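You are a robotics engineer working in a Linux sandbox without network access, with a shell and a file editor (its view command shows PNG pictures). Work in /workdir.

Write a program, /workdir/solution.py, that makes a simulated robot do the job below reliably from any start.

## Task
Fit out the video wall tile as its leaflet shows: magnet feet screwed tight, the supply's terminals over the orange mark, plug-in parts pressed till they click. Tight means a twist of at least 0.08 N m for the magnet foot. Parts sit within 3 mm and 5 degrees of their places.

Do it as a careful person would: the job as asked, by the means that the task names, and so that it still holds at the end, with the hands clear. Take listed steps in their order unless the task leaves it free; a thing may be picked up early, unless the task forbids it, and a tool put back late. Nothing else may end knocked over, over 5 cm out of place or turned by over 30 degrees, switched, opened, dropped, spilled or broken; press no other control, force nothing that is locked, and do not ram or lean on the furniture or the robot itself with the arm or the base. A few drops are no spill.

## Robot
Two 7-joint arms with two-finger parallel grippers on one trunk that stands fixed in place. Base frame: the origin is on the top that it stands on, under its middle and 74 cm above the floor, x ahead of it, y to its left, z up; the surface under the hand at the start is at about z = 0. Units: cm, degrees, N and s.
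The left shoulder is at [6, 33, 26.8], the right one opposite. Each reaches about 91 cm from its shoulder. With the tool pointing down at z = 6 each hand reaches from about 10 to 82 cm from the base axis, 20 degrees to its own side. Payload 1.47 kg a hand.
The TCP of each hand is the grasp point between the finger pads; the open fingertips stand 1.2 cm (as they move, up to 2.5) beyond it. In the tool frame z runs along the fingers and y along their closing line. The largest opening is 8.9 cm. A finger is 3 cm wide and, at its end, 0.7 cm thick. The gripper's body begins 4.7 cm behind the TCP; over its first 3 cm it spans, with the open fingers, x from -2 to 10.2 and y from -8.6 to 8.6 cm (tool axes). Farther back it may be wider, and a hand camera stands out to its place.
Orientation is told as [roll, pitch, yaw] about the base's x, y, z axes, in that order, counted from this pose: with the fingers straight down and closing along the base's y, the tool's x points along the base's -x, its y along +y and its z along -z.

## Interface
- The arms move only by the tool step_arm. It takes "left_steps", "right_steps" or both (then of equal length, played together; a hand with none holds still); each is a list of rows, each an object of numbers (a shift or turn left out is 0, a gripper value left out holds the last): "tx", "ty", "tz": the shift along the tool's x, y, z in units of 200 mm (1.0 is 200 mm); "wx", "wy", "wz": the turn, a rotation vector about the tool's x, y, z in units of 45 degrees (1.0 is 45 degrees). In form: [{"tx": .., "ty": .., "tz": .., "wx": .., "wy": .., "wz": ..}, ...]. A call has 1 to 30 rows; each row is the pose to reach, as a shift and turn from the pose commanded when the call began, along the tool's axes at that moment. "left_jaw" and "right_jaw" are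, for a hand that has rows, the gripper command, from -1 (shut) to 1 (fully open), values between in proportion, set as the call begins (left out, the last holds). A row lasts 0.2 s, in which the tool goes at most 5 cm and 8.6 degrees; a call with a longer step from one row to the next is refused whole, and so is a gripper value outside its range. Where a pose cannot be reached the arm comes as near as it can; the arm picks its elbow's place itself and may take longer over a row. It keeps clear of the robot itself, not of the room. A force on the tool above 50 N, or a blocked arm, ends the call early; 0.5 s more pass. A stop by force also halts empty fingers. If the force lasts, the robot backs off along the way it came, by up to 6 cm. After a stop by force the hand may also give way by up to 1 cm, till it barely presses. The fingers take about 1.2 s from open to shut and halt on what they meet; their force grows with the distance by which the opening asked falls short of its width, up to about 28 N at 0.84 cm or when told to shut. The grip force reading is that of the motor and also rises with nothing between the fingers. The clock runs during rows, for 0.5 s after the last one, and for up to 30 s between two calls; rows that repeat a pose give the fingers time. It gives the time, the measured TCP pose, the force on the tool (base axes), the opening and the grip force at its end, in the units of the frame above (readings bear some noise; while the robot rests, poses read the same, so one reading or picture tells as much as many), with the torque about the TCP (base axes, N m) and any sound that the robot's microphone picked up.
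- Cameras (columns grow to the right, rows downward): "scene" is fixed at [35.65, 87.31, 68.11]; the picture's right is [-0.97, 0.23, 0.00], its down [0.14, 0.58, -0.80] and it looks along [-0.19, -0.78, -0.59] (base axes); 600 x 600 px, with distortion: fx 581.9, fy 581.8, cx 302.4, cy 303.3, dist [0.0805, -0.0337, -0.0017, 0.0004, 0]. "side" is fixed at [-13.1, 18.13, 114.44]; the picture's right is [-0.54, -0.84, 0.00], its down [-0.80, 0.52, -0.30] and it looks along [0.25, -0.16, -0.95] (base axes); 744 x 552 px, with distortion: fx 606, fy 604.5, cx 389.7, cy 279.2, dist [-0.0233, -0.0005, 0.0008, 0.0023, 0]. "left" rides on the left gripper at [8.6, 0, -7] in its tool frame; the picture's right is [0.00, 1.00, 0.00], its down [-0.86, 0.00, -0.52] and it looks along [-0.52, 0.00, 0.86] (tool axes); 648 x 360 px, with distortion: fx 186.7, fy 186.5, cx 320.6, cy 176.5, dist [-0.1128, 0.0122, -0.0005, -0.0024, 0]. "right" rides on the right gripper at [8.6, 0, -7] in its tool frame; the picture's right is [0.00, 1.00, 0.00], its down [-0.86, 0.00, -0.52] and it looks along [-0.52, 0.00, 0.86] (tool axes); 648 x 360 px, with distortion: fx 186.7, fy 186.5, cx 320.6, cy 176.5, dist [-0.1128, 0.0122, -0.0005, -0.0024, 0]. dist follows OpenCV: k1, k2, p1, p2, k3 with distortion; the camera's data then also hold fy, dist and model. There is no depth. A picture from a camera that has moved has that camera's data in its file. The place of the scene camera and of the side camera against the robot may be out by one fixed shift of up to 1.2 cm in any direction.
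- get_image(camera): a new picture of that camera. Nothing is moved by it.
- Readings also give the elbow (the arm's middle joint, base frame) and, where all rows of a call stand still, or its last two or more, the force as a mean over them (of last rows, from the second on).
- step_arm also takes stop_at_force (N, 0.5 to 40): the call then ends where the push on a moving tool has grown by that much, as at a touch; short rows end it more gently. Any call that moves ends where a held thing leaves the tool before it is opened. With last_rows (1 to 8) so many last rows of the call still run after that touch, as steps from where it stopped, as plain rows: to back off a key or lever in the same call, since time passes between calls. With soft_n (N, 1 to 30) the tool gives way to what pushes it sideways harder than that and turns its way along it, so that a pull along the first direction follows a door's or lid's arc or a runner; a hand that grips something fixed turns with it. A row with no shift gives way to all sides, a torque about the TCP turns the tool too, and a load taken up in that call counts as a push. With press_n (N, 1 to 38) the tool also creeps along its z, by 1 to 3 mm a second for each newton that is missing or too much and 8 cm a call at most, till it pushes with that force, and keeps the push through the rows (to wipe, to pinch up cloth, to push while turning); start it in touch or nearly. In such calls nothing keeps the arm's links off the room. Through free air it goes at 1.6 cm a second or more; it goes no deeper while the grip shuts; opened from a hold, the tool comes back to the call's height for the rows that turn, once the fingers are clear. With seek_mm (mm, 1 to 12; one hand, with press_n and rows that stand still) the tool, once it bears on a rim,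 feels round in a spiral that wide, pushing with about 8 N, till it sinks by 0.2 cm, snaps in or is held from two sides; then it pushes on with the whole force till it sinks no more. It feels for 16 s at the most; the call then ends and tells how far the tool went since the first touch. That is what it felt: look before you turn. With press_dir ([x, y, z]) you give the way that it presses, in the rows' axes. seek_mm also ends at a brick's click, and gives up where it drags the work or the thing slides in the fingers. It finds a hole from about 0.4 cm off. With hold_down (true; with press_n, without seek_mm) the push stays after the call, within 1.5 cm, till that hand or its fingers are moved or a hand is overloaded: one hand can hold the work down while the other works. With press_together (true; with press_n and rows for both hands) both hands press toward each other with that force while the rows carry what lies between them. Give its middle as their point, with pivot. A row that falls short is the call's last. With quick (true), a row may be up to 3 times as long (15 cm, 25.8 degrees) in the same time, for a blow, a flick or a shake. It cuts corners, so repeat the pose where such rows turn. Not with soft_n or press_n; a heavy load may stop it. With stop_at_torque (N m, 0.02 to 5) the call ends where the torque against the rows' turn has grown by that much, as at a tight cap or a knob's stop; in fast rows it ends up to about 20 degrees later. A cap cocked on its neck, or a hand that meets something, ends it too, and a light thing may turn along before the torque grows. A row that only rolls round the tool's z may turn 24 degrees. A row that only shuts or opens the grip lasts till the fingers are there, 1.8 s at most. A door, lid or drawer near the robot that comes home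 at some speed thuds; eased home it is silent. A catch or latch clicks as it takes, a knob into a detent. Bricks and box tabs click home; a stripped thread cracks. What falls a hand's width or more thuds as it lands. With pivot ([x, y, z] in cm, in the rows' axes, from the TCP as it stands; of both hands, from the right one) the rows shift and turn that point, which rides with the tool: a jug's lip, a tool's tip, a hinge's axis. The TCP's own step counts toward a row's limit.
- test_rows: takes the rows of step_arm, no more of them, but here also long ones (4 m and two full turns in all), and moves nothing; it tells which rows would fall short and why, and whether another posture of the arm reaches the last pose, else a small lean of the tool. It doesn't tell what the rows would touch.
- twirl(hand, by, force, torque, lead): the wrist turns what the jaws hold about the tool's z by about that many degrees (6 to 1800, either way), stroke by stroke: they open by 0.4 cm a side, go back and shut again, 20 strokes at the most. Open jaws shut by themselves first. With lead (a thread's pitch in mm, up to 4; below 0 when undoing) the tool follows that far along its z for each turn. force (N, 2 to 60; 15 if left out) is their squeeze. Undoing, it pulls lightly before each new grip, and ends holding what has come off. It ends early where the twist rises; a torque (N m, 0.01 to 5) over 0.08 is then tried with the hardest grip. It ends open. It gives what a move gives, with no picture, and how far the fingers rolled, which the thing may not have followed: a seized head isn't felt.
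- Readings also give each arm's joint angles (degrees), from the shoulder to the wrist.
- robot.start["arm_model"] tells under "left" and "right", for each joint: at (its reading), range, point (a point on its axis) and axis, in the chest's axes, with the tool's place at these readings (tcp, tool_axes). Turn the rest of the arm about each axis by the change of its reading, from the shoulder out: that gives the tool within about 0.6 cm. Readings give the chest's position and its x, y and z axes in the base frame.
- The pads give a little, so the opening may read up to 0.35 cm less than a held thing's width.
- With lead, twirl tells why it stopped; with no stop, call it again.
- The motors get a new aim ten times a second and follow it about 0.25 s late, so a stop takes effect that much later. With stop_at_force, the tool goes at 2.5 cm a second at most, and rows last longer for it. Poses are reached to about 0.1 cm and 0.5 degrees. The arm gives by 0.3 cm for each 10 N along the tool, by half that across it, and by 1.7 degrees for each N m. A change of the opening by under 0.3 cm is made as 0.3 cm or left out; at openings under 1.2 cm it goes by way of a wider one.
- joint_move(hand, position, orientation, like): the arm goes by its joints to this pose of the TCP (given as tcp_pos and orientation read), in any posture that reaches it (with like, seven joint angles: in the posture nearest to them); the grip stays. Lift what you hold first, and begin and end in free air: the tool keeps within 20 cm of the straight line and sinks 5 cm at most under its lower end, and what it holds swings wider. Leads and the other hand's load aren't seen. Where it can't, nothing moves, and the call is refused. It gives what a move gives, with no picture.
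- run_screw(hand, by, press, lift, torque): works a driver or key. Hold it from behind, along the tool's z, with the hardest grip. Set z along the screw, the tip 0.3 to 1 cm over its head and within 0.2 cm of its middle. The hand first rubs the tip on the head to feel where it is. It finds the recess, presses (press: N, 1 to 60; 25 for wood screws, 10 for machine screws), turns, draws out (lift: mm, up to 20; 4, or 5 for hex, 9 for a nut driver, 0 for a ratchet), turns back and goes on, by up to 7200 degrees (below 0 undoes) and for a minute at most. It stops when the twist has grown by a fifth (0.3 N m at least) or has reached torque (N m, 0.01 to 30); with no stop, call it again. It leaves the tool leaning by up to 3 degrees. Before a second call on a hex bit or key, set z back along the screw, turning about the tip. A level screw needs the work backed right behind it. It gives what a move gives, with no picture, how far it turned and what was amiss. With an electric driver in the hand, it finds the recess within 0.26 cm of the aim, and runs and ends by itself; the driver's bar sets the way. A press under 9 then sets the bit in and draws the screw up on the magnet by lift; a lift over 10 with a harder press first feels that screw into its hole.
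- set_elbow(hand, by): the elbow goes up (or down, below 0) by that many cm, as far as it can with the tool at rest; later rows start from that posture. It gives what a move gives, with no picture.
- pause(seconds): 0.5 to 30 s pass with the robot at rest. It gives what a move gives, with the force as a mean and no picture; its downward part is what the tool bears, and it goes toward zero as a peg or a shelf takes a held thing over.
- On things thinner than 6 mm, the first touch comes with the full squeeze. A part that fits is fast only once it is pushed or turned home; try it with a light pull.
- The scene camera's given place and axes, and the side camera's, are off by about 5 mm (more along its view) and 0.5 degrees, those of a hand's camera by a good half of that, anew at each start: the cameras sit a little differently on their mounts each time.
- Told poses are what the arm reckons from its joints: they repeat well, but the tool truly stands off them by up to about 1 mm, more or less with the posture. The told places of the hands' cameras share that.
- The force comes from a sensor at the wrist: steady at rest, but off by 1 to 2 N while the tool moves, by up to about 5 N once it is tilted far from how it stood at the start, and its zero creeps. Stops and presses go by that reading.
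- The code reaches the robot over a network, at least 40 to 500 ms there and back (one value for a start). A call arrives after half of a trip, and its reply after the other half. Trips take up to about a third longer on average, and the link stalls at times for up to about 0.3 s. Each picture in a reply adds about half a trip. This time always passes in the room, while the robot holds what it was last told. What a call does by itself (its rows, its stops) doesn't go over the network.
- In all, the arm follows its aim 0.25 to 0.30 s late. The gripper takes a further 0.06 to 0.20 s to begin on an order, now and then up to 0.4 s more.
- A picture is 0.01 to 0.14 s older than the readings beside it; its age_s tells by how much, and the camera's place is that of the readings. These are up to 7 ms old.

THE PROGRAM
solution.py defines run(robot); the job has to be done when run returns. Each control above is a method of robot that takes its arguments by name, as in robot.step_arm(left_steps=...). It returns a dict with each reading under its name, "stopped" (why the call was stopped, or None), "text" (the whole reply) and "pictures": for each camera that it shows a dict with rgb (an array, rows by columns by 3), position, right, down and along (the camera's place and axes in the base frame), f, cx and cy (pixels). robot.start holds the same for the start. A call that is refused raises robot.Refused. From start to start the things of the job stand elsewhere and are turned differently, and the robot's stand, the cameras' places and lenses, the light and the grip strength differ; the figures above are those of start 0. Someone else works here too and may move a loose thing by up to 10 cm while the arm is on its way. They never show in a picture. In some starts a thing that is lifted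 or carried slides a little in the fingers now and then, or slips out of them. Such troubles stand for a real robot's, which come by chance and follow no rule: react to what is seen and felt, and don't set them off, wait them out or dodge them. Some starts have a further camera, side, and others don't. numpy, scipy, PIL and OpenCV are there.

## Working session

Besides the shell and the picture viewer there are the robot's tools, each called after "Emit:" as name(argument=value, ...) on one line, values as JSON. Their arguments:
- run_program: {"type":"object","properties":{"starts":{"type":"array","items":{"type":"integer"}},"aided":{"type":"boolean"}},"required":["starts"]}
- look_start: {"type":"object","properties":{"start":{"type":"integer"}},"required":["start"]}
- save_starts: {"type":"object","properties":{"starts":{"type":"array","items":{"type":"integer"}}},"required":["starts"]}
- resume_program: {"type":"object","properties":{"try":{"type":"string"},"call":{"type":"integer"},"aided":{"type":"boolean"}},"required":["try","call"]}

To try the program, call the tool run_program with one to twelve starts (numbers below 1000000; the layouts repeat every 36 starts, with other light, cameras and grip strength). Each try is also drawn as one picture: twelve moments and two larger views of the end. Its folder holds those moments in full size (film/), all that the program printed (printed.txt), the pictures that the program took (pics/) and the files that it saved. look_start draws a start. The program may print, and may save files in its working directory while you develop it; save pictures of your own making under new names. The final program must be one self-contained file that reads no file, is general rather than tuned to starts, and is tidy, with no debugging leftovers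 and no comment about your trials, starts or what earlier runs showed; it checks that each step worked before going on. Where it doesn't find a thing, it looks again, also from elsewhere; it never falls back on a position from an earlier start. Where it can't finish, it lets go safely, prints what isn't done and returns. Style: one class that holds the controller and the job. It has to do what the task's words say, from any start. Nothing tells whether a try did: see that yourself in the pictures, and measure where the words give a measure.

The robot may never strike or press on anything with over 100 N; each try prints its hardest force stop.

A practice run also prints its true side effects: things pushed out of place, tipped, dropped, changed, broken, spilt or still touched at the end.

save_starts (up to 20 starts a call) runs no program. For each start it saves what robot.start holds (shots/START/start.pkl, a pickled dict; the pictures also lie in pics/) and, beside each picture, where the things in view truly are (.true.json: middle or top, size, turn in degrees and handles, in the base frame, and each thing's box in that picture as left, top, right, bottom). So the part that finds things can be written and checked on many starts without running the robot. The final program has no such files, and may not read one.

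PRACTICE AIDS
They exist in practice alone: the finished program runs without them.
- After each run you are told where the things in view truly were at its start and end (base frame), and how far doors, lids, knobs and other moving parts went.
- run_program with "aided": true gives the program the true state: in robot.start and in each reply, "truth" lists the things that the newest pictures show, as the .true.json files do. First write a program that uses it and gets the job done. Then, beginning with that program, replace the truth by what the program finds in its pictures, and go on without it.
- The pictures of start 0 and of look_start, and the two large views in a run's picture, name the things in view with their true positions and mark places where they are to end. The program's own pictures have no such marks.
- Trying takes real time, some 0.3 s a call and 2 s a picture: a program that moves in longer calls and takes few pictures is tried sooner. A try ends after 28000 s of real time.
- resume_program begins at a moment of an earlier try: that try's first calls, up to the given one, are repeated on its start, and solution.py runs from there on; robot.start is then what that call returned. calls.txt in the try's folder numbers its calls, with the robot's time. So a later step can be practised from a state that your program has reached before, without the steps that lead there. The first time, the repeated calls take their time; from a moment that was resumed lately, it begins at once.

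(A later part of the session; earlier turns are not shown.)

View /workdir/v/a.png

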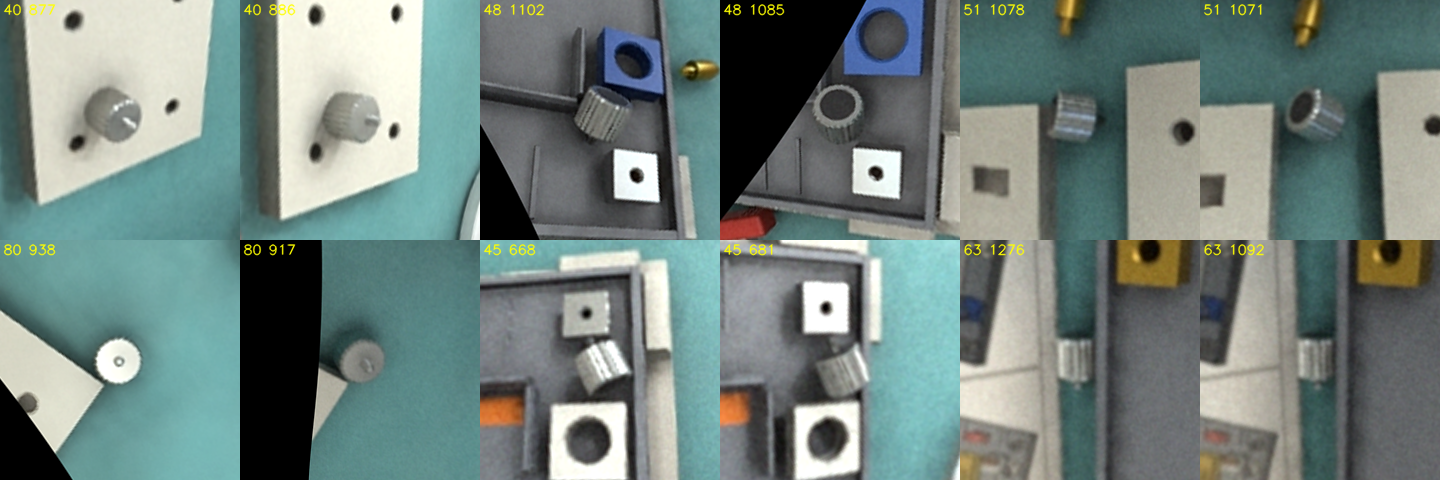

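```bash
cd /workdir; wc -l src/*.py; cat src/a_head.py src/b_vision.py src/c_things.py
```

```text
   129 src/a_head.py
   298 src/b_vision.py
   173 src/c_things.py
    26 src/e_class.py
   310 src/f_motion.py
    85 src/g_look.py
   153 src/h_find.py
   148 src/i_plan.py
   131 src/j_hand.py
   204 src/k_fit.py
   138 src/l_job.py
  1795 total
"""Fits out the video wall tile in the order of its leaflet.

Units are cm, degrees and N. Poses are 4 x 4 matrices in the robot's base frame.
"""
import itertools
from types import SimpleNamespace as Record

import cv2
import numpy as np
from scipy import ndimage
from scipy.sparse import csgraph
from scipy.spatial.transform import Rotation

HANDS = ("right", "left")
OTHER = {"left": "right", "right": "left"}
OPEN = 8.88
DOWN = np.diag([-1.0, 1.0, -1.0])
# How much wider than a part the jaws open, as far as there is room.
PLAY = (1.5, 0.9, 0.36)

# Capsules of the right arm at zero joint angles, from its shoulder: link, two ends, radius.
LINKS = (
    (0, (0, 0, -26.5), (0, 0, -12), 6.1), (1, (0, 0, -8), (0, 0, 0), 4.8), (1, (0, 3, 0), (0, 5, 0), 4.8),
    (2, (0, 9, 0), (0, 9, 9), 4.6), (2, (0, 5, 11), (0, 0, 11), 4.6), (2, (0, 0, 15), (0, 0, 19), 4.6),
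    (3, (2, 0, 23), (5.2, 0, 29.3), 4.5), (4, (5.2, -5, 29.3), (5.2, -9, 29.3), 4.5),
    (4, (2.5, -9, 33), (-2.5, -8, 39), 4.2), (4, (-2.5, -3, 39), (-2.5, 0, 40), 4.2),
    (5, (-2.5, 0, 44), (-2.5, 0, 49), 4.1), (5, (-2.5, -3, 53), (-2.5, -6.5, 59), 2.8),
    (5, (-2.5, -5, 63.5), (-2.5, 1.5, 63.5), 4.0), (6, (-6, 1, 63.5), (-10.1, 0, 63), 4.0),
    (6, (-10.1, 0, 66.5), (-10.1, 0, 70.5), 4.0))
# The robot itself keeps this far from the arms' feet and shoulders.
BERTH = 1.4
# Spheres of the gripper's body and camera in the tool frame.
HAND_BODY = np.array(
    [(0, y, -7.2, 2.7) for y in (-2.8, 0, 2.8)] + [(0, y, z, 3.7) for y in (-1.8, 1.8) for z in (-11, -14)]
    + [(-4, 0, -10.8, 2.5), (9.2, 0, -8.2, 2.1), (6.6, 0, -10.8, 1.2), (0, 4.6, -17, 1.6), (0, -4.6, -17, 1.6)])
# Spheres of the trunk, and of the plugs at the feet of the arms.
TRUNK = np.array([(0, 0, 2, 5.2), (0, 0, 6, 4.6), (5.2, 1.2, 9.5, 3), (5.2, -1.2, 9.5, 3), (-6, 0, 9, 4.2)]
                 + [(-0.19 * z + 2, 0, z, 2.8) for z in range(12, 92, 4)] + [(-2, y, 2, 3.6) for y in (-34, 32)])


def rot(axis, degrees):
    """Rotation matrix about 'x', 'y', 'z' or a vector."""
    vector = np.eye(3)["xyz".index(axis)] if isinstance(axis, str) else unit(axis)
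    return Rotation.from_rotvec(vector * np.radians(degrees)).as_matrix()


def unit(vector):
    vector = np.asarray(vector, float)
    return vector / np.maximum(np.linalg.norm(vector, axis=-1, keepdims=True), 1e-12)


def pose(place=(0, 0, 0), turn=None):
    matrix = np.eye(4)
    matrix[:3, 3] = place
    if turn is not None:
        matrix[:3, :3] = turn
    return matrix


def flat(x, y, z, yaw):
    return pose((x, y, z), rot("z", yaw))


def axes(x, z):
    """Rotation matrix with the given x and z axes."""
    return np.column_stack([unit(x), np.cross(unit(z), unit(x)), unit(z)])


def inv(matrix):
    return pose(-matrix[:3, 3] @ matrix[:3, :3], matrix[:3, :3].T)


def carry(matrix, points):
    return np.asarray(points, float) @ matrix[:3, :3].T + matrix[:3, 3]


def twist(step):
    """Pose from a shift and a rotation vector in radians."""
    return pose(step[:3], Rotation.from_rotvec(step[3:]).as_matrix())


def gap(first, second):
    """Distance and angle between two poses."""
    cosine = (np.trace(first[:3, :3].T @ second[:3, :3]) - 1) / 2
    return np.linalg.norm(first[:3, 3] - second[:3, 3]), np.degrees(np.arccos(np.clip(cosine, -1, 1)))


def heading(vector):
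    return np.degrees(np.arctan2(vector[1], vector[0]))


def tip_depth(width):
    """How far the fingertips stand beyond the TCP at an opening."""
    return 2.54 - 0.0235 * (width - 1.5) ** 2


def finger_spheres(width):
    tip, inner = tip_depth(width), width / 2
    one = [(x, inner + 0.35, tip - 0.3, 0.36) for x in np.linspace(-1.2, 1.2, 6)]
    one += [(x, inner + 0.62, tip - z, 0.68) for x in (-0.95, 0, 0.95) for z in (1.35, 2.3, 3.3)]
    one += [(x, inner + 0.8, tip - 4.7, 0.95) for x in (-0.6, 0.6)]
    one += [(0, inner + 2.4, tip - 5.8, 1.2), (0, min(inner + 4.2, 7.6), tip - 7.4, 1.2)]
    return np.vstack([one, np.array(one) * (1, -1, 1, 1)])


def block(frame, low, high):
    """An obstacle: the box between two corners of a frame."""
    low, high = np.array(low, float), np.array(high, float)
    return inv(frame @ pose((low + high) / 2)), np.abs(high - low) / 2


def box_distances(points, blocks):
    """Signed distance of each point to the nearest block."""
    flat_points = points.reshape(-1, 3)
    nearest = np.full(len(flat_points), 99.0)
    for to_box, half in blocks:
        beyond = np.abs(carry(to_box, flat_points)) - half
        inside = np.minimum(np.maximum(np.maximum(beyond[:, 0], beyond[:, 1]), beyond[:, 2]), 0)
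        np.maximum(beyond, 0, out=beyond)
        np.minimum(nearest, np.sqrt(np.einsum("ij,ij->i", beyond, beyond)) + inside, out=nearest)
    return nearest.reshape(points.shape[:-1])


def sphere_gaps(centres, radii, others, other_radii):
    """Smallest gap between two sets of spheres, for each of n postures."""
    square = ((centres ** 2).sum(-1)[..., None] + (others ** 2).sum(-1)[..., None, :]
              - 2 * centres @ np.swapaxes(others, -1, -2))
    return (np.sqrt(np.maximum(square, 0)) - radii[:, None] - other_radii).min(axis=(-1, -2))



# ---------------------------------------------------------------------- shapes and how they look

def tone(rgb):
    """Two hue values that shade hardly changes, and brightness."""
    red, green, blue = np.moveaxis(np.asarray(rgb, np.float32), -1, 0)
    total = red + green + blue + 30
    return np.stack([3 * (red - green) / total, 1.5 * (red + green - 2 * blue) / total, np.sqrt(total / 400)], -1)


def is_table(tones):
    return (tones[..., 0] < -0.18) & (tones[..., 0] > -0.6) & (tones[..., 1] > -0.4) & (tones[..., 1] < 0.05)


PALETTE = dict(table=(100, 150, 148), white=(190, 192, 186), silver=(152, 157, 152), grey=(105, 105, 108),
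               steel=(80, 104, 104), dark=(68, 69, 69), black=(35, 36, 36), red=(186, 70, 64), orange=(210, 125, 62),
               yellow=(205, 168, 57), gold=(148, 128, 62), blue=(60, 100, 165), green=(45, 77, 56))
TONES = {name: tone(rgb) for name, rgb in PALETTE.items()}
LEVEL = 1.2


def prisms(colour, outline, low, high, taper, at):
    """Convex solids: an outline drawn up from low to high at each of some places."""
    return [(colour, np.c_[outline + place, np.full(len(outline), low)],
             np.c_[outline * taper + place, np.full(len(outline), high)]) for place in np.reshape(at, (-1, 2))]


def slab(colour, half_x, half_y, low, high, at=(0, 0)):
    return prisms(colour, np.array([(1, 1), (-1, 1), (-1, -1), (1, -1)]) * (half_x, half_y), low, high, 1, at)


def drum(colour, radius, low, high, at=(0, 0), taper=1.0):
    angles = np.linspace(0, 2 * np.pi, 24 if radius > 0.5 else 12, endpoint=False)
    return prisms(colour, np.c_[np.cos(angles), np.sin(angles)] * radius * 1.005, low, high, taper, at)


def mirrored(x, y):
    return sorted({(x, y), (-x, y), (x, -y), (-x, -y)})


def both(x, y):
    return (x, y), (x, -y)


def shape(*groups, spacing=0.3):
    """Faces and edge samples of a thing made of convex solids. Solids without a colour only hide others."""
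    solids = [solid for group in groups for solid in group]
    normals, offsets, starts, samples = [], [], [], []
    for index, (colour, lower, upper) in enumerate(solids):
        first, count = len(normals), len(lower)
        sides = unit(np.cross(np.roll(lower, -1, 0) - lower, upper - lower))
        normals += [*sides, (0, 0, -1), (0, 0, 1)]
        offsets += [*(sides * lower).sum(1), -lower[0, 2], upper[0, 2]]
        starts.append(first)
        for side in range(count if colour else 0):
            for start, end, face in ((lower[side], lower[(side + 1) % count], count),
                                     (upper[side], upper[(side + 1) % count], count + 1),
                                     (lower[side], upper[side], (side - 1) % count)):
                pieces = int(np.ceil(np.linalg.norm(end - start) / spacing - 0.2))
                samples += [(*(start + (end - start) * (piece + 0.5) / pieces), *(end - start) / pieces,
                             index, first + side, first + face) for piece in range(pieces)]
    samples, corners = np.reshape(samples, (-1, 9)), np.vstack([np.vstack(solid[1:]) for solid in solids])
    boxes = [(lower.min(0), upper.max(0)) for _, lower, upper in solids if upper[0, 2] > lower[0, 2] + 0.05]
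    low, high = max(boxes, key=lambda box: np.prod(box[1] - box[0]))
    core = low + (high - low) * np.array(list(itertools.product((0.25, 0.75), repeat=3)))
    return Record(normals=np.float32(normals), offsets=np.float32(offsets), starts=starts, corners=corners,
                  points=samples[:, :3], tangents=samples[:, 3:6], owners=samples[:, 6].astype(int),
                  faces=samples[:, 7:].astype(int), middle=(corners.min(0) + corners.max(0)) / 2,
                  radius=np.linalg.norm(np.ptp(corners, axis=0)) / 2, boxes=boxes, core=core,
                  tones=np.array([TONES.get(solid[0], (np.nan,) * 3) for solid in solids] + [(np.nan,) * 3]))


def around(body, point, radius):
    """A body of whose outlines only those near a point count."""
    near = np.linalg.norm(body.points - point, axis=1) < radius
    return Record(**{**vars(body), **{name: getattr(body, name)[near] for name in ("points", "tangents", "owners", "faces")}})


def cast(body, eye, points):
    """The first solid on each ray from the eye through a point (or -1), and how far along it is met (point = 1)."""
    room = body.offsets - body.normals @ np.float32(eye)
    slope = np.float32(points - eye) @ body.normals.T
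    slope[slope == 0] = 1e-9
    meets = room / slope
    enters = np.maximum.reduceat(np.where(slope < 0, meets, -np.inf), body.starts, axis=1)
    leaves = np.minimum.reduceat(np.where(slope > 0, meets, np.inf), body.starts, axis=1)
    enters[(enters > leaves) | (leaves < 0)] = np.inf
    depth = enters.min(axis=1)
    return np.where(np.isfinite(depth), enters.argmin(axis=1), -1), depth


def gripper_shape(width):
    """What hides things from the hand's own camera, in the tool frame."""
    tip, inner = tip_depth(width), width / 2
    return shape(slab(None, 1.55, 0.4, tip - 4, tip - 0.05, both(0, inner + 0.38)),
                 slab(None, 1.5, 0.4, tip - 4.4, tip - 0.7, both(0, inner + 1.05)),
                 slab(None, 1.8, 3.3, -7, tip - 3.7, both(0, inner + 3.4)), slab(None, 2.7, 5.6, -14, -4.4))


def top_view(body, rest, scale, margin):
    """A body from above, in a square picture: its tones, where it lies, and where it or a margin round it lies."""
    reach = int((np.linalg.norm(carry(rest, body.corners)[:, :2], axis=1).max() + margin) * scale) + 1
    fine = (np.arange(3 * (2 * reach + 1)) - 3 * reach - 1) / (3 * scale)
    points = np.stack([*np.meshgrid(fine, fine), np.zeros((len(fine),) * 2)], -1)
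    hit = np.array([cast(body, carry(inv(rest), (0, 0, 300)), carry(inv(rest), row))[0] for row in points])
    counts = (ndimage.distance_transform_edt(hit < 0) <= 3 * scale * margin) & ((hit < 0) | (body.tones[hit, 2] > 0))
    layers = np.dstack([np.nan_to_num(body.tones[hit]), body.tones[hit, 2] > 0, counts])
    return cv2.resize(np.float32(layers), (2 * reach + 1,) * 2, interpolation=cv2.INTER_AREA)


# ---------------------------------------------------------------------- pictures

def project(view, points):
    """Pixels of base-frame points."""
    local = (points - view.camera[:3, 3]) @ view.camera[:3, :3]
    x, y = np.moveaxis(local[..., :2] / np.maximum(local[..., 2:], 0.01), -1, 0).clip(-4, 4)
    k1, k2, p1, p2, k3 = view.lens
    square = x * x + y * y
    gain = 1 + square * (k1 + square * (k2 + square * k3))
    return np.stack([x * gain + 2 * p1 * x * y + p2 * (square + 2 * x * x),
                     y * gain + p1 * (square + 2 * y * y) + 2 * p2 * x * y], -1) * view.focal + view.centre


def sample(image, pixels):
    pixels = np.float32(pixels)
    return cv2.remap(image, pixels[..., 0], pixels[..., 1], cv2.INTER_LINEAR, borderMode=cv2.BORDER_REPLICATE)


def visible(view, points):
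    """Which points lie in the picture with no part of the robot or the leaflet before them."""
    pixels = project(view, points)
    shown = ((pixels > 5) & (pixels < view.size - 6)).all(-1)
    eye = view.camera[:3, 3]
    for body, place in view.screens:
        shown[shown] = cast(body, carry(inv(place), eye), carry(inv(place), points[shown]))[1] > 0.98
    sight, to_balls = np.float32(points[shown] - eye), np.float32(view.balls[:, :3] - eye)
    along = unit(sight).astype(np.float32) @ to_balls.T
    shown[shown] = ~(((to_balls ** 2).sum(1) - along ** 2 < view.balls[:, 3] ** 2) & (along > 0)
                     & (along < np.linalg.norm(sight, axis=1)[:, None])).any(1)
    return shown


def find_edges(view, body, place, reach):
    """Looks for the body's outlines in a picture, up to reach pixels to either side of where they should be."""
    eye = carry(inv(place), view.camera[:3, 3])
    normals = body.normals[body.faces]
    facing = (normals * (body.points - eye)[:, None]).sum(-1) < 0
    kept = np.flatnonzero(facing[:, 0] != facing[:, 1])
    kept = kept[visible(view, carry(place, body.points[kept]))]
    points, tangents = body.points[kept], body.tangents[kept]
    outward = unit(np.cross(tangents, points - eye)) * np.linalg.norm(points - eye, axis=1)[:, None] / view.focal[0]
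    outward *= np.sign((outward * normals[kept].sum(1)).sum(1))[:, None]
    inner, outer = cast(body, eye, points - outward)[0], cast(body, eye, points + outward)[0]
    clear = (inner == body.owners[kept]) & (body.tones[inner] != body.tones[outer]).any(1)
    clear &= (outer < 0) | np.isfinite(body.tones[outer, 0])
    if clear.sum() < 4:
        return None
    points, tangents, outward, inner, outer = (values[clear] for values in (points, tangents, outward, inner, outer))
    pixels = project(view, carry(place, points))
    along = (project(view, carry(place, points + 0.1 * tangents)) - pixels) * 10
    across = unit(along[:, ::-1] * (1, -1))
    across *= np.sign((across * (project(view, carry(place, points + outward)) - pixels)).sum(1))[:, None]
    steps = np.arange(-reach - 1.25, reach + 1.3, 0.5)
    profile = np.mean([sample(view.tones, (pixels + shift * along)[:, None] + across[:, None] * steps[:, None])
                       for shift in (-0.33, 0, 0.33)], axis=0)
    behind = sample(view.tones, (pixels + across * (reach + 1.5))[:, None])[:, 0]
    contrast = body.tones[inner] - np.where(outer[:, None] < 0, behind, body.tones[outer])
    slope = ((profile[:, :-3] - profile[:, 3:]) * unit(contrast)[:, None]).sum(-1)
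    steps = steps[:-3] + 0.75
    best = (slope * (1 - 0.3 * (steps / reach) ** 2))[:, 1:-1].argmax(1) + 1
    before, peak, after = (slope[np.arange(len(best)), best + shift] for shift in (-1, 0, 1))
< truncated lines 315-389 >
....picture, cv2.getRotationMatrix2D((pad, pad), -yaw, zoom),
                                      rest.picture.shape[:2]) for yaw in rest.yaws])
    contrast = (turned[..., :3] ** 2).sum() / len(turned) + cv2.matchTemplate(
        np.dstack([expected, (expected ** 2).sum(-1)]),
        (turned[..., :4] * turned[..., 3:4]).mean(0) * np.float32([-2, -2, -2, 1]), cv2.TM_CCORR)
    overlaps = [cv2.matchTemplate(mixed, layers[..., :4].copy(), cv2.TM_CCORR) for layers in turned]
    scores = [2 * overlap / (cv2.matchTemplate(energy + 0.004, layers[..., 4].copy(), cv2.TM_CCORR) + contrast)
              for overlap, layers in zip(overlaps, turned)]
    best, finds = np.max(scores, axis=0), []
    for row, column in np.argwhere((best == ndimage.maximum_filter(best, pad)) & (best > least)):
        turn = np.argmax([score[row, column] for score in scores])
        ground = patch.surface[row * 5 // rest.scale, column * 5 // rest.scale]
        point = np.r_[patch.corner + (np.array([column, row]) + 0.5) / rest.scale, LEVEL]
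        point += (eye - point) * (ground + rest.height - LEVEL) / (eye[2] - LEVEL)
        finds.append(Record(kind=rest.kind, rest=rest, body=rest.body, view=patch.view, score=best[row, column],
                            gain=(2 * overlaps[turn] - contrast)[row, column] / rest.scale ** 2,
                            place=flat(*point[:2], ground, rest.yaws[turn]) @ rest.pose))
    return sorted(finds, key=lambda find: -find.score)


def middle(thing):
    return carry(thing.place, thing.body.middle)


def blocks_of(things):
    return [block(thing.place, *box) for thing in things for box in thing.body.boxes]


def likeness(view, body, place, known):
    """How well a picture shows the body at a place, and not round it: 1 at best, 0 if it is hidden."""
    eye, centre = view.camera[:3, 3], carry(place, body.middle)
    facing = axes(np.cross(view.camera[:3, 1], centre - eye), centre - eye)
    steps = np.linspace(-1, 1, int(np.clip(14 * body.radius, 36, 64))) * (body.radius + 0.7)
    grid = centre + np.stack(np.meshgrid(steps, steps), -1) @ facing[:, :2].T
    points = grid.reshape(-1, 3)
    hit, depth = cast(body, carry(inv(place), eye), carry(inv(place), points))
    shown = visible(view, eye + (points - eye) * np.minimum(depth, 1)[:, None])
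    away, nearest = ndimage.distance_transform_edt((hit < 0).reshape(grid.shape[:2]), steps[1] - steps[0],
                                                   return_indices=True)
    wanted = body.tones[hit.reshape(away.shape)[tuple(nearest)].ravel()]
    shown &= wanted[:, 2] > 0
    inside, around = shown & (hit >= 0), shown & (away.ravel() > 0.15) & (away.ravel() < 0.8)
    if inside.sum() < 0.35 * (hit >= 0).sum() or around.sum() < 10:
        return 0.0
    seen, ground = sample(view.tones, project(view, grid)).reshape(-1, 3), backdrop(eye, known, points)[0]
    ground += np.median((seen - ground)[around], axis=0)
    seen, wanted = seen - ground, wanted - ground
    contrast = (wanted ** 2).sum(1)
    agreement = np.maximum(2 * (seen * wanted).sum(1) / ((seen ** 2).sum(1) + contrast + 1e-3), 0)
    weight = contrast / (contrast + 0.03) + 1e-6
    return float(np.average(agreement[inside], weights=weight[inside])
                 * (1 - np.average(agreement[around] ** 2, weights=weight[around])))


# ---------------------------------------------------------------------- the things of the job

def resting(body, turn=np.eye(3), period=360):
    """A way to rest on level ground, and how that looks from above. The look repeats after period degrees."""
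    corners = body.corners @ turn.T
    low, high = corners.min(0), corners.max(0)
    place = pose((*-(turn @ body.core.mean(0))[:2], -low[2]), turn)
    length = np.linalg.norm((high - low)[:2])
    scale = int(np.clip(round(18 / length), 2, 4))
    return Record(body=body, pose=place, period=period, scale=scale, height=0.8 * (high - low)[2], kind=None,
                  picture=top_view(body, place, scale, 0.6), yaws=np.arange(0, period or 1, 10 if length > 9 else 15 if length > 4 else 30))


def grasps(use, width, tips, along=(0, 0, -1), closing=(0, 1, 0), cost=0.0):
    """Tool poses in a part's frame, with the camera to either side.

    The fingertips stand at one of the points tips, and the fingers point along a direction. use says what the
    grasp is good for: to fit the part, to give it to the other hand, or only to move it.
    """
    turn = axes(np.cross(closing, along), along)
    return [Record(use=use, width=width, cost=cost + 0.5 * ((rank + 1) // 2) ** 2,
                   pose=pose(tip, turn @ rot("z", flip)) @ pose((0, 0, -tip_depth(width))))
            for rank, tip in enumerate(np.reshape(tips, (-1, 3))) for flip in (0, 180)]


def awkward(grasp):
    """Other forms of a grasp for tight places: with an end of the fingertips, and leaning about that end."""
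    to_tips = pose((0, 0, tip_depth(grasp.width)))
    return [Record(use="move", width=grasp.width, cost=grasp.cost + extra,
                   pose=grasp.pose @ to_tips @ pose((-overlap * side, 0, 0)) @ pose(turn=rot("y", side * lean))
                   @ pose((1.5 * side, 0, 0)) @ inv(to_tips))
            for overlap, extra, leans in ((0.45, 0.5, (0, 12, 23, 34, 45)), (0.2, 4, (0, 12)))
            for side in (-1, 1) for lean in leans]


def kind(name, rests, seats=(), holds=(), rim=0.8, joint="plugged", fallen=()):
    """A kind of thing. The first rest is the one in which it is fitted; fallen ones are looked for after a fall.

    Seats are in the tile's frame and lie rim below the top of their sockets.
    """
    body, period = rests[0].body, rests[0].period
    low, high = body.corners.min(0), body.corners.max(0)
    half = (high - low) / 2
    radius = max(half[2], 0.9)
    spread = [np.linspace(-1, 1, int(np.ceil(side / radius))) * max(side - 0.7 * radius, 0) for side in half[:2]]
    made = Record(name=name, rests=rests, fallen=list(fallen), body=body, rim=rim, joint=joint,
                  seats=[flat(*seat) for seat in seats],
                  grasps=list(holds) + [other for grasp in holds if grasp.use == "move" for other in awkward(grasp)],
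                  turns=np.array([flat(0, 0, 0, yaw) for yaw in range(0, 360, period or 15)]),
                  balls=np.array([(x, y, half[2], 1.2 * radius) for x, y in itertools.product(*spread)]))
    for rest in rests + made.fallen:
        rest.kind = made
    return made


# Where a hand waits before it closes in on a part: on the table, and in the other hand.
HOVER = pose((0, 0, -6))
STAND_OFF = (pose((-4, 0, -6)), pose((0.5, 0, -2.5)))
# Spots round the tile, in its frame, from which the whole table is seen.
SPOTS = ((-25, -36), (-2, -36), (21, -36), (-25, -12), (-25, 12), (-25, 36), (-2, 36), (21, 36))
MOUNT = pose((8.6, 0, -7), axes((0, 1, 0), (-0.5175, 0, 0.8557)))
OPEN_PADS = shape(slab("black", 1.45, 0.375, -2.95, 1.06, both(0, 4.845)),
                  slab(None, 1.55, 0.4, -3.2, 0.5, both(0, 5.5)), slab(None, 1.7, 3.2, -7, -2.5, both(0, 7.7)))

# The tile's frame lies on the table under its middle; x runs from the power sockets to the pins' sockets.
TILE = shape(
    slab("grey", 12.2, 12.2, 0, 2.4),
    slab("grey", 1, 1, 2.4, 3.4, mirrored(10.1, 10.1)), drum("black", 0.21, 3.4, 3.41, mirrored(10.1, 10.1)),
    slab("yellow", 0.92, 0.92, 2.4, 3.4, both(10.6, 5.2)), drum("black", 0.32, 3.4, 3.41, both(10.6, 5.2)),
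    slab("grey", 1, 1, 2.4, 3.4, both(7, 4.4)), slab("black", 0.51, 0.51, 3.4, 3.41, both(6.97, 4.39)),
    slab("white", 2.12, 5.24, 2.98, 2.99, (1.4, 0)), slab("black", 1.61, 0.2, 2.99, 3, both(1.4, 4)),
    slab("grey", 1.8, 0.9, 2.4, 3.4, both(0, 10.15)), slab("black", 1.25, 0.51, 3.4, 3.41, both(0, 10.15)),
    slab("grey", 2.45, 0.2, 2.4, 3.6, both(1.4, 5.8)), slab("grey", 2.6, 0.15, 2.4, 3.4, both(-5.2, 7.25)),
    slab("grey", 0.15, 1.85, 2.4, 3.4, both(-2.8, 5.35) + both(-7.6, 5.35)),
    slab("orange", 1.93, 0.63, 2.4, 2.43, (-5.2, -6.1)), slab("blue", 1.52, 1.52, 2.4, 3.4, (-10.2, 4.6)),
    slab("white", 1.52, 1.52, 3.39, 3.4, (-10.2, -4.6)), drum("dark", 0.91, 3.4, 3.41, (-10.2, -4.6)),
    slab(None, 0.2, 12.5, 0, 3, mirrored(12.3, 0)), slab(None, 12.5, 0.2, 0, 3, mirrored(0, 12.3)),
    slab(None, 13.3, 13.3, 0, 0.8), spacing=0.4)
TILE_REST = resting(TILE)
FIXTURE = shape(slab("silver", 13.3, 13.3, 0, 0.8), slab("grey", 0.2, 12.5, 0, 3, mirrored(12.3, 0)),
                slab("grey", 12.5, 0.2, 0, 3, mirrored(0, 12.3)), slab("silver", 0.45, 1.95, 0, 2.8, mirrored(13, 10.5)),
                slab("silver", 1.95, 0.45, 0, 2.8, mirrored(10.5, 13)), spacing=9)
# The leaflet leans away from the tile; its frame lies in the middle of its lower edge, with z up along its face.
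LEAFLET = shape(slab("white", 0.15, 21, 0, 30.5, (0.15, 0)), spacing=1.0)
LEAFLET_STAND = shape(slab("silver", 9.6, 21, 0, 0.2, (9.7, 0)), spacing=9)
LEAFLET_LEAN = pose((0, 0, 0.1), rot("y", 30))
HOLDERS = (
    kind("magnet holder", [resting(shape(
        slab("white", 4.87, 8.08, 0, 1.3), drum("dark", 0.3, 1.3, 1.31, mirrored(2.7, 5.57) + mirrored(2.7, 0))), period=180)]),
    kind("lock holder", [resting(shape(
        slab("white", 5.85, 6.85, 0, 1.3), slab("grey", 1.25, 0.5, 1.3, 1.31, both(-2.58, 3.28)),
        slab("grey", 0.5, 0.5, 1.3, 1.31, both(3.56, 4.4))))]))

# A part's frame lies under its middle as it is fitted, with x along its length.
SIDE, OVER = rot("x", 90), rot("x", 180)
X, Y, Z = np.eye(3)
FOOT = shape(drum("grey", 0.2, 0, 0.7), drum("silver", 0.98, 0.7, 0.71), drum("steel", 0.98, 0.71, 2.28),
             drum("silver", 0.98, 2.28, 2.29), drum("dark", 0.68, 2.29, 2.3))
LYING_FOOT = shape(drum("dark", 0.2, 0, 0.7), drum("silver", 0.98, 0.7, 2.29), drum("black", 0.68, 2.29, 2.3))
BOARD = shape(slab("green", 5.4, 2.3, 0.6, 0.8), slab("dark", 3.3, 1.74, 0.8, 1.3),
              slab("black", 2.44, 0.17, 1.3, 1.31, both(0, 1.19)), slab("silver", 0.7, 1.74, 0.8, 1.7, mirrored(4.55, 0)),
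              slab("gold", 0.15, 1.5, 0, 0.6, mirrored(4, 0)))
CARD = shape(slab("blue", 3.4, 1.8, 0.52, 0.7), slab("silver", 1.55, 1.5, 0.7, 1.53),
             slab("dark", 0.53, 0.66, 0.7, 0.8, mirrored(2.48, 0)), slab("gold", 2.3, 0.12, 0, 0.52, both(0, 1.19)))
COVER = shape(slab("yellow", 6.45, 2.9, 0, 3))
SUPPLY = shape(slab("steel", 7.02, 2.22, 0, 2.39), slab("white", 7.02, 2.22, 2.39, 2.4),
               slab("orange", 0.66, 1.98, 2.4, 2.9, (6.14, 0)))
INLET, OUTLET = (shape(drum(colour, 0.85, 0, 0.8), drum(colour, 1.3, 0.8, 2.78), drum("dark", 0.9, 2.78, 2.79),
                       drum(colour, 0.5, 2.79, 2.8)) for colour in ("blue", "white"))
LOCK = shape(slab("red", 2.65, 0.8, 0.8, 2.08), slab("silver", 1.22, 0.48, 0, 0.8))
PIN = shape(drum("gold", 0.27, 0, 0.8), drum("gold", 0.62, 0.8, 2.1), drum("gold", 0.62, 2.1, 2.9, taper=0.42))
HANDLE = shape(slab("orange", 5.05, 0.7, 2.85, 4.17), slab("orange", 0.62, 0.68, 0.8, 2.85, mirrored(4.43, 0)),
               slab("silver", 0.48, 0.48, 0, 0.8, mirrored(4.4, 0)))


def along_length(height, *offsets):
    return [(x, 0, height) for x in dict.fromkeys([0] + [side * offset for offset in offsets for side in (1, -1)])]


def from_above(width, height, slide=0.0, *ends):
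    """The grasps of an upright part: in its middle or a little to either side, and to move it, at its ends too."""
    return grasps("fit", width, along_length(height, slide)) + grasps("move", width, along_length(height, *ends))


def from_below(width, height, x=0.0, closing=Y):
    """The grasps of a part that lies upside down; they leave its top to the other hand."""
    return grasps("give", width, along_length(height, x)[-2:], Z, closing)


def plug(name, body, y):
    return kind(name, [resting(body, period=0)], [(-10.2, y, 2.6, 0)],
                from_above(2.6, 1.2) + from_below(1.7, 0.65) + grasps("give", 1.7, (0, -0.8, -0.85), -Y, X)
                + grasps("move", 2.6, (0, -0.9, 1.8), -Y, X), fallen=[resting(body, SIDE), resting(body, OVER, 0)])


# The parts in the leaflet's order.
PARTS = (
    kind("magnet foot", [resting(FOOT, period=0), resting(LYING_FOOT, SIDE)],
         [(*place, 2.7, 0) for place in mirrored(10.1, 10.1)],
         from_above(1.96, 1.1) + grasps("fit", 1.96, (0, 0, 1.45), cost=1.5) + from_below(0.4, 0.58) + grasps("give", 1.96, (0, -0.7, -0.35), -Y, X)
         + grasps("move", 1.96, (0, -0.7, 1.5), -Y, X) + grasps("move", 2.3, (0, -0.7, 1.15), -Y, Z)
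         + grasps("move", 1.96, (0, 0, 1.9), Z), 0.7, "screwed",
         [resting(FOOT, OVER, 0), resting(FOOT, rot("x", 42))]),
    kind("hub board", [resting(BOARD, period=180)], [(1.4, 0, 2.47, 90)],
         from_above(4.6, 0.25, 1.5, 3.8) + grasps("move", 3.48, along_length(0.95, 4.55)[1:]) + from_below(4.6, 1.3, 3.6), 0.52, fallen=[resting(BOARD, OVER, 180)]),
    kind("receiving card", [resting(CARD, period=180)], [(1.4, 0, 3.25, 90)],
         from_above(3.0, 0.82) + grasps("move", 6.8, (0, 0, 0.2), -Z, X) + from_below(6.8, 1.2, closing=X)
         + grasps("move", 3.6, (0, 0, 1.2), Z), 0.53, fallen=[resting(CARD, OVER, 180)]),
    kind("hub cover", [resting(COVER, period=180)], [(1.4, 0, 2.4, 90)],
         from_above(5.8, 1.3, 1.5, 3.8) + from_below(5.8, 1.7, 3.8)
         + grasps("give", 3.0, [(x, 0, 1.5) for x in (-5.2, 5.2)], -Y, Z), 1.2, "laid",
         [resting(COVER, OVER, 180), resting(COVER, SIDE, 180)]),
    kind("power supply", [resting(SUPPLY)], [(-5.2, 0, 2.4, -90)],
         from_above(4.4, 1.2, 1.2, 3, 4.6) + from_below(4.4, 1.7, 3.5)
         + [grasp for side in (-Y, Y) for grasp in grasps("give", 2.4, [(x, 0, 1.2) for x in (-3.5, 3.5)], side, Z)],
         1.0, "laid", [resting(SUPPLY, turn) for turn in (OVER, SIDE, SIDE.T)]),
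    plug("power inlet", INLET, 4.6),
    plug("power outlet", OUTLET, -4.6),
    kind("side lock", [resting(LOCK, period=180), resting(LOCK, SIDE)], [(0, side * 10.15, 2.6, 0) for side in (-1, 1)],
         from_above(1.6, 1.0) + from_below(5.3, 1.7, closing=X)
         + grasps("give", 5.3, [(0, -0.55, 0.5), (0, -0.55, 1.4)], -Y, X) + grasps("move", 5.3, (0, -0.55, 1.4), -Y, X)
         + grasps("move", 2.08, (0, -0.55, 1.04), -Y, Z) + grasps("move", 1.6, (0, 0, 1.7), Z),
         fallen=[resting(LOCK, OVER, 180)]),
    kind("locating pin", [resting(PIN, period=0), resting(PIN, SIDE)], [(10.6, side * 5.2, 2.6, 0) for side in (-1, 1)],
         from_above(1.24, 1.0) + grasps("give", 0.54, (0, -0.42, -0.87), -Y, X)
         + grasps("move", 1.24, (0, -0.42, 1.45), -Y, X) + grasps("move", 2.9, (0, -0.42, 1.45), -Y, Z)),
    kind("carrying handle", [resting(HANDLE, period=180), resting(HANDLE, SIDE)], [(6.97, 0, 2.6, 90)],
         from_above(1.4, 2.7) + from_below(1.36, 2.4, 4.43)
         + grasps("give", 1.24, [(x, -0.48, 1.1) for x in (-4.43, 4.43)], -Y, X)
         + grasps("move", 1.32, [(x, -0.48, 3.51) for x in (0, -2, 2)], -Y, Z)
         + grasps("move", 1.24, [(x, -0.48, 1.1) for x in (-4.43, 4.43)], -Y, X), fallen=[resting(HANDLE, OVER, 180)]))
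```

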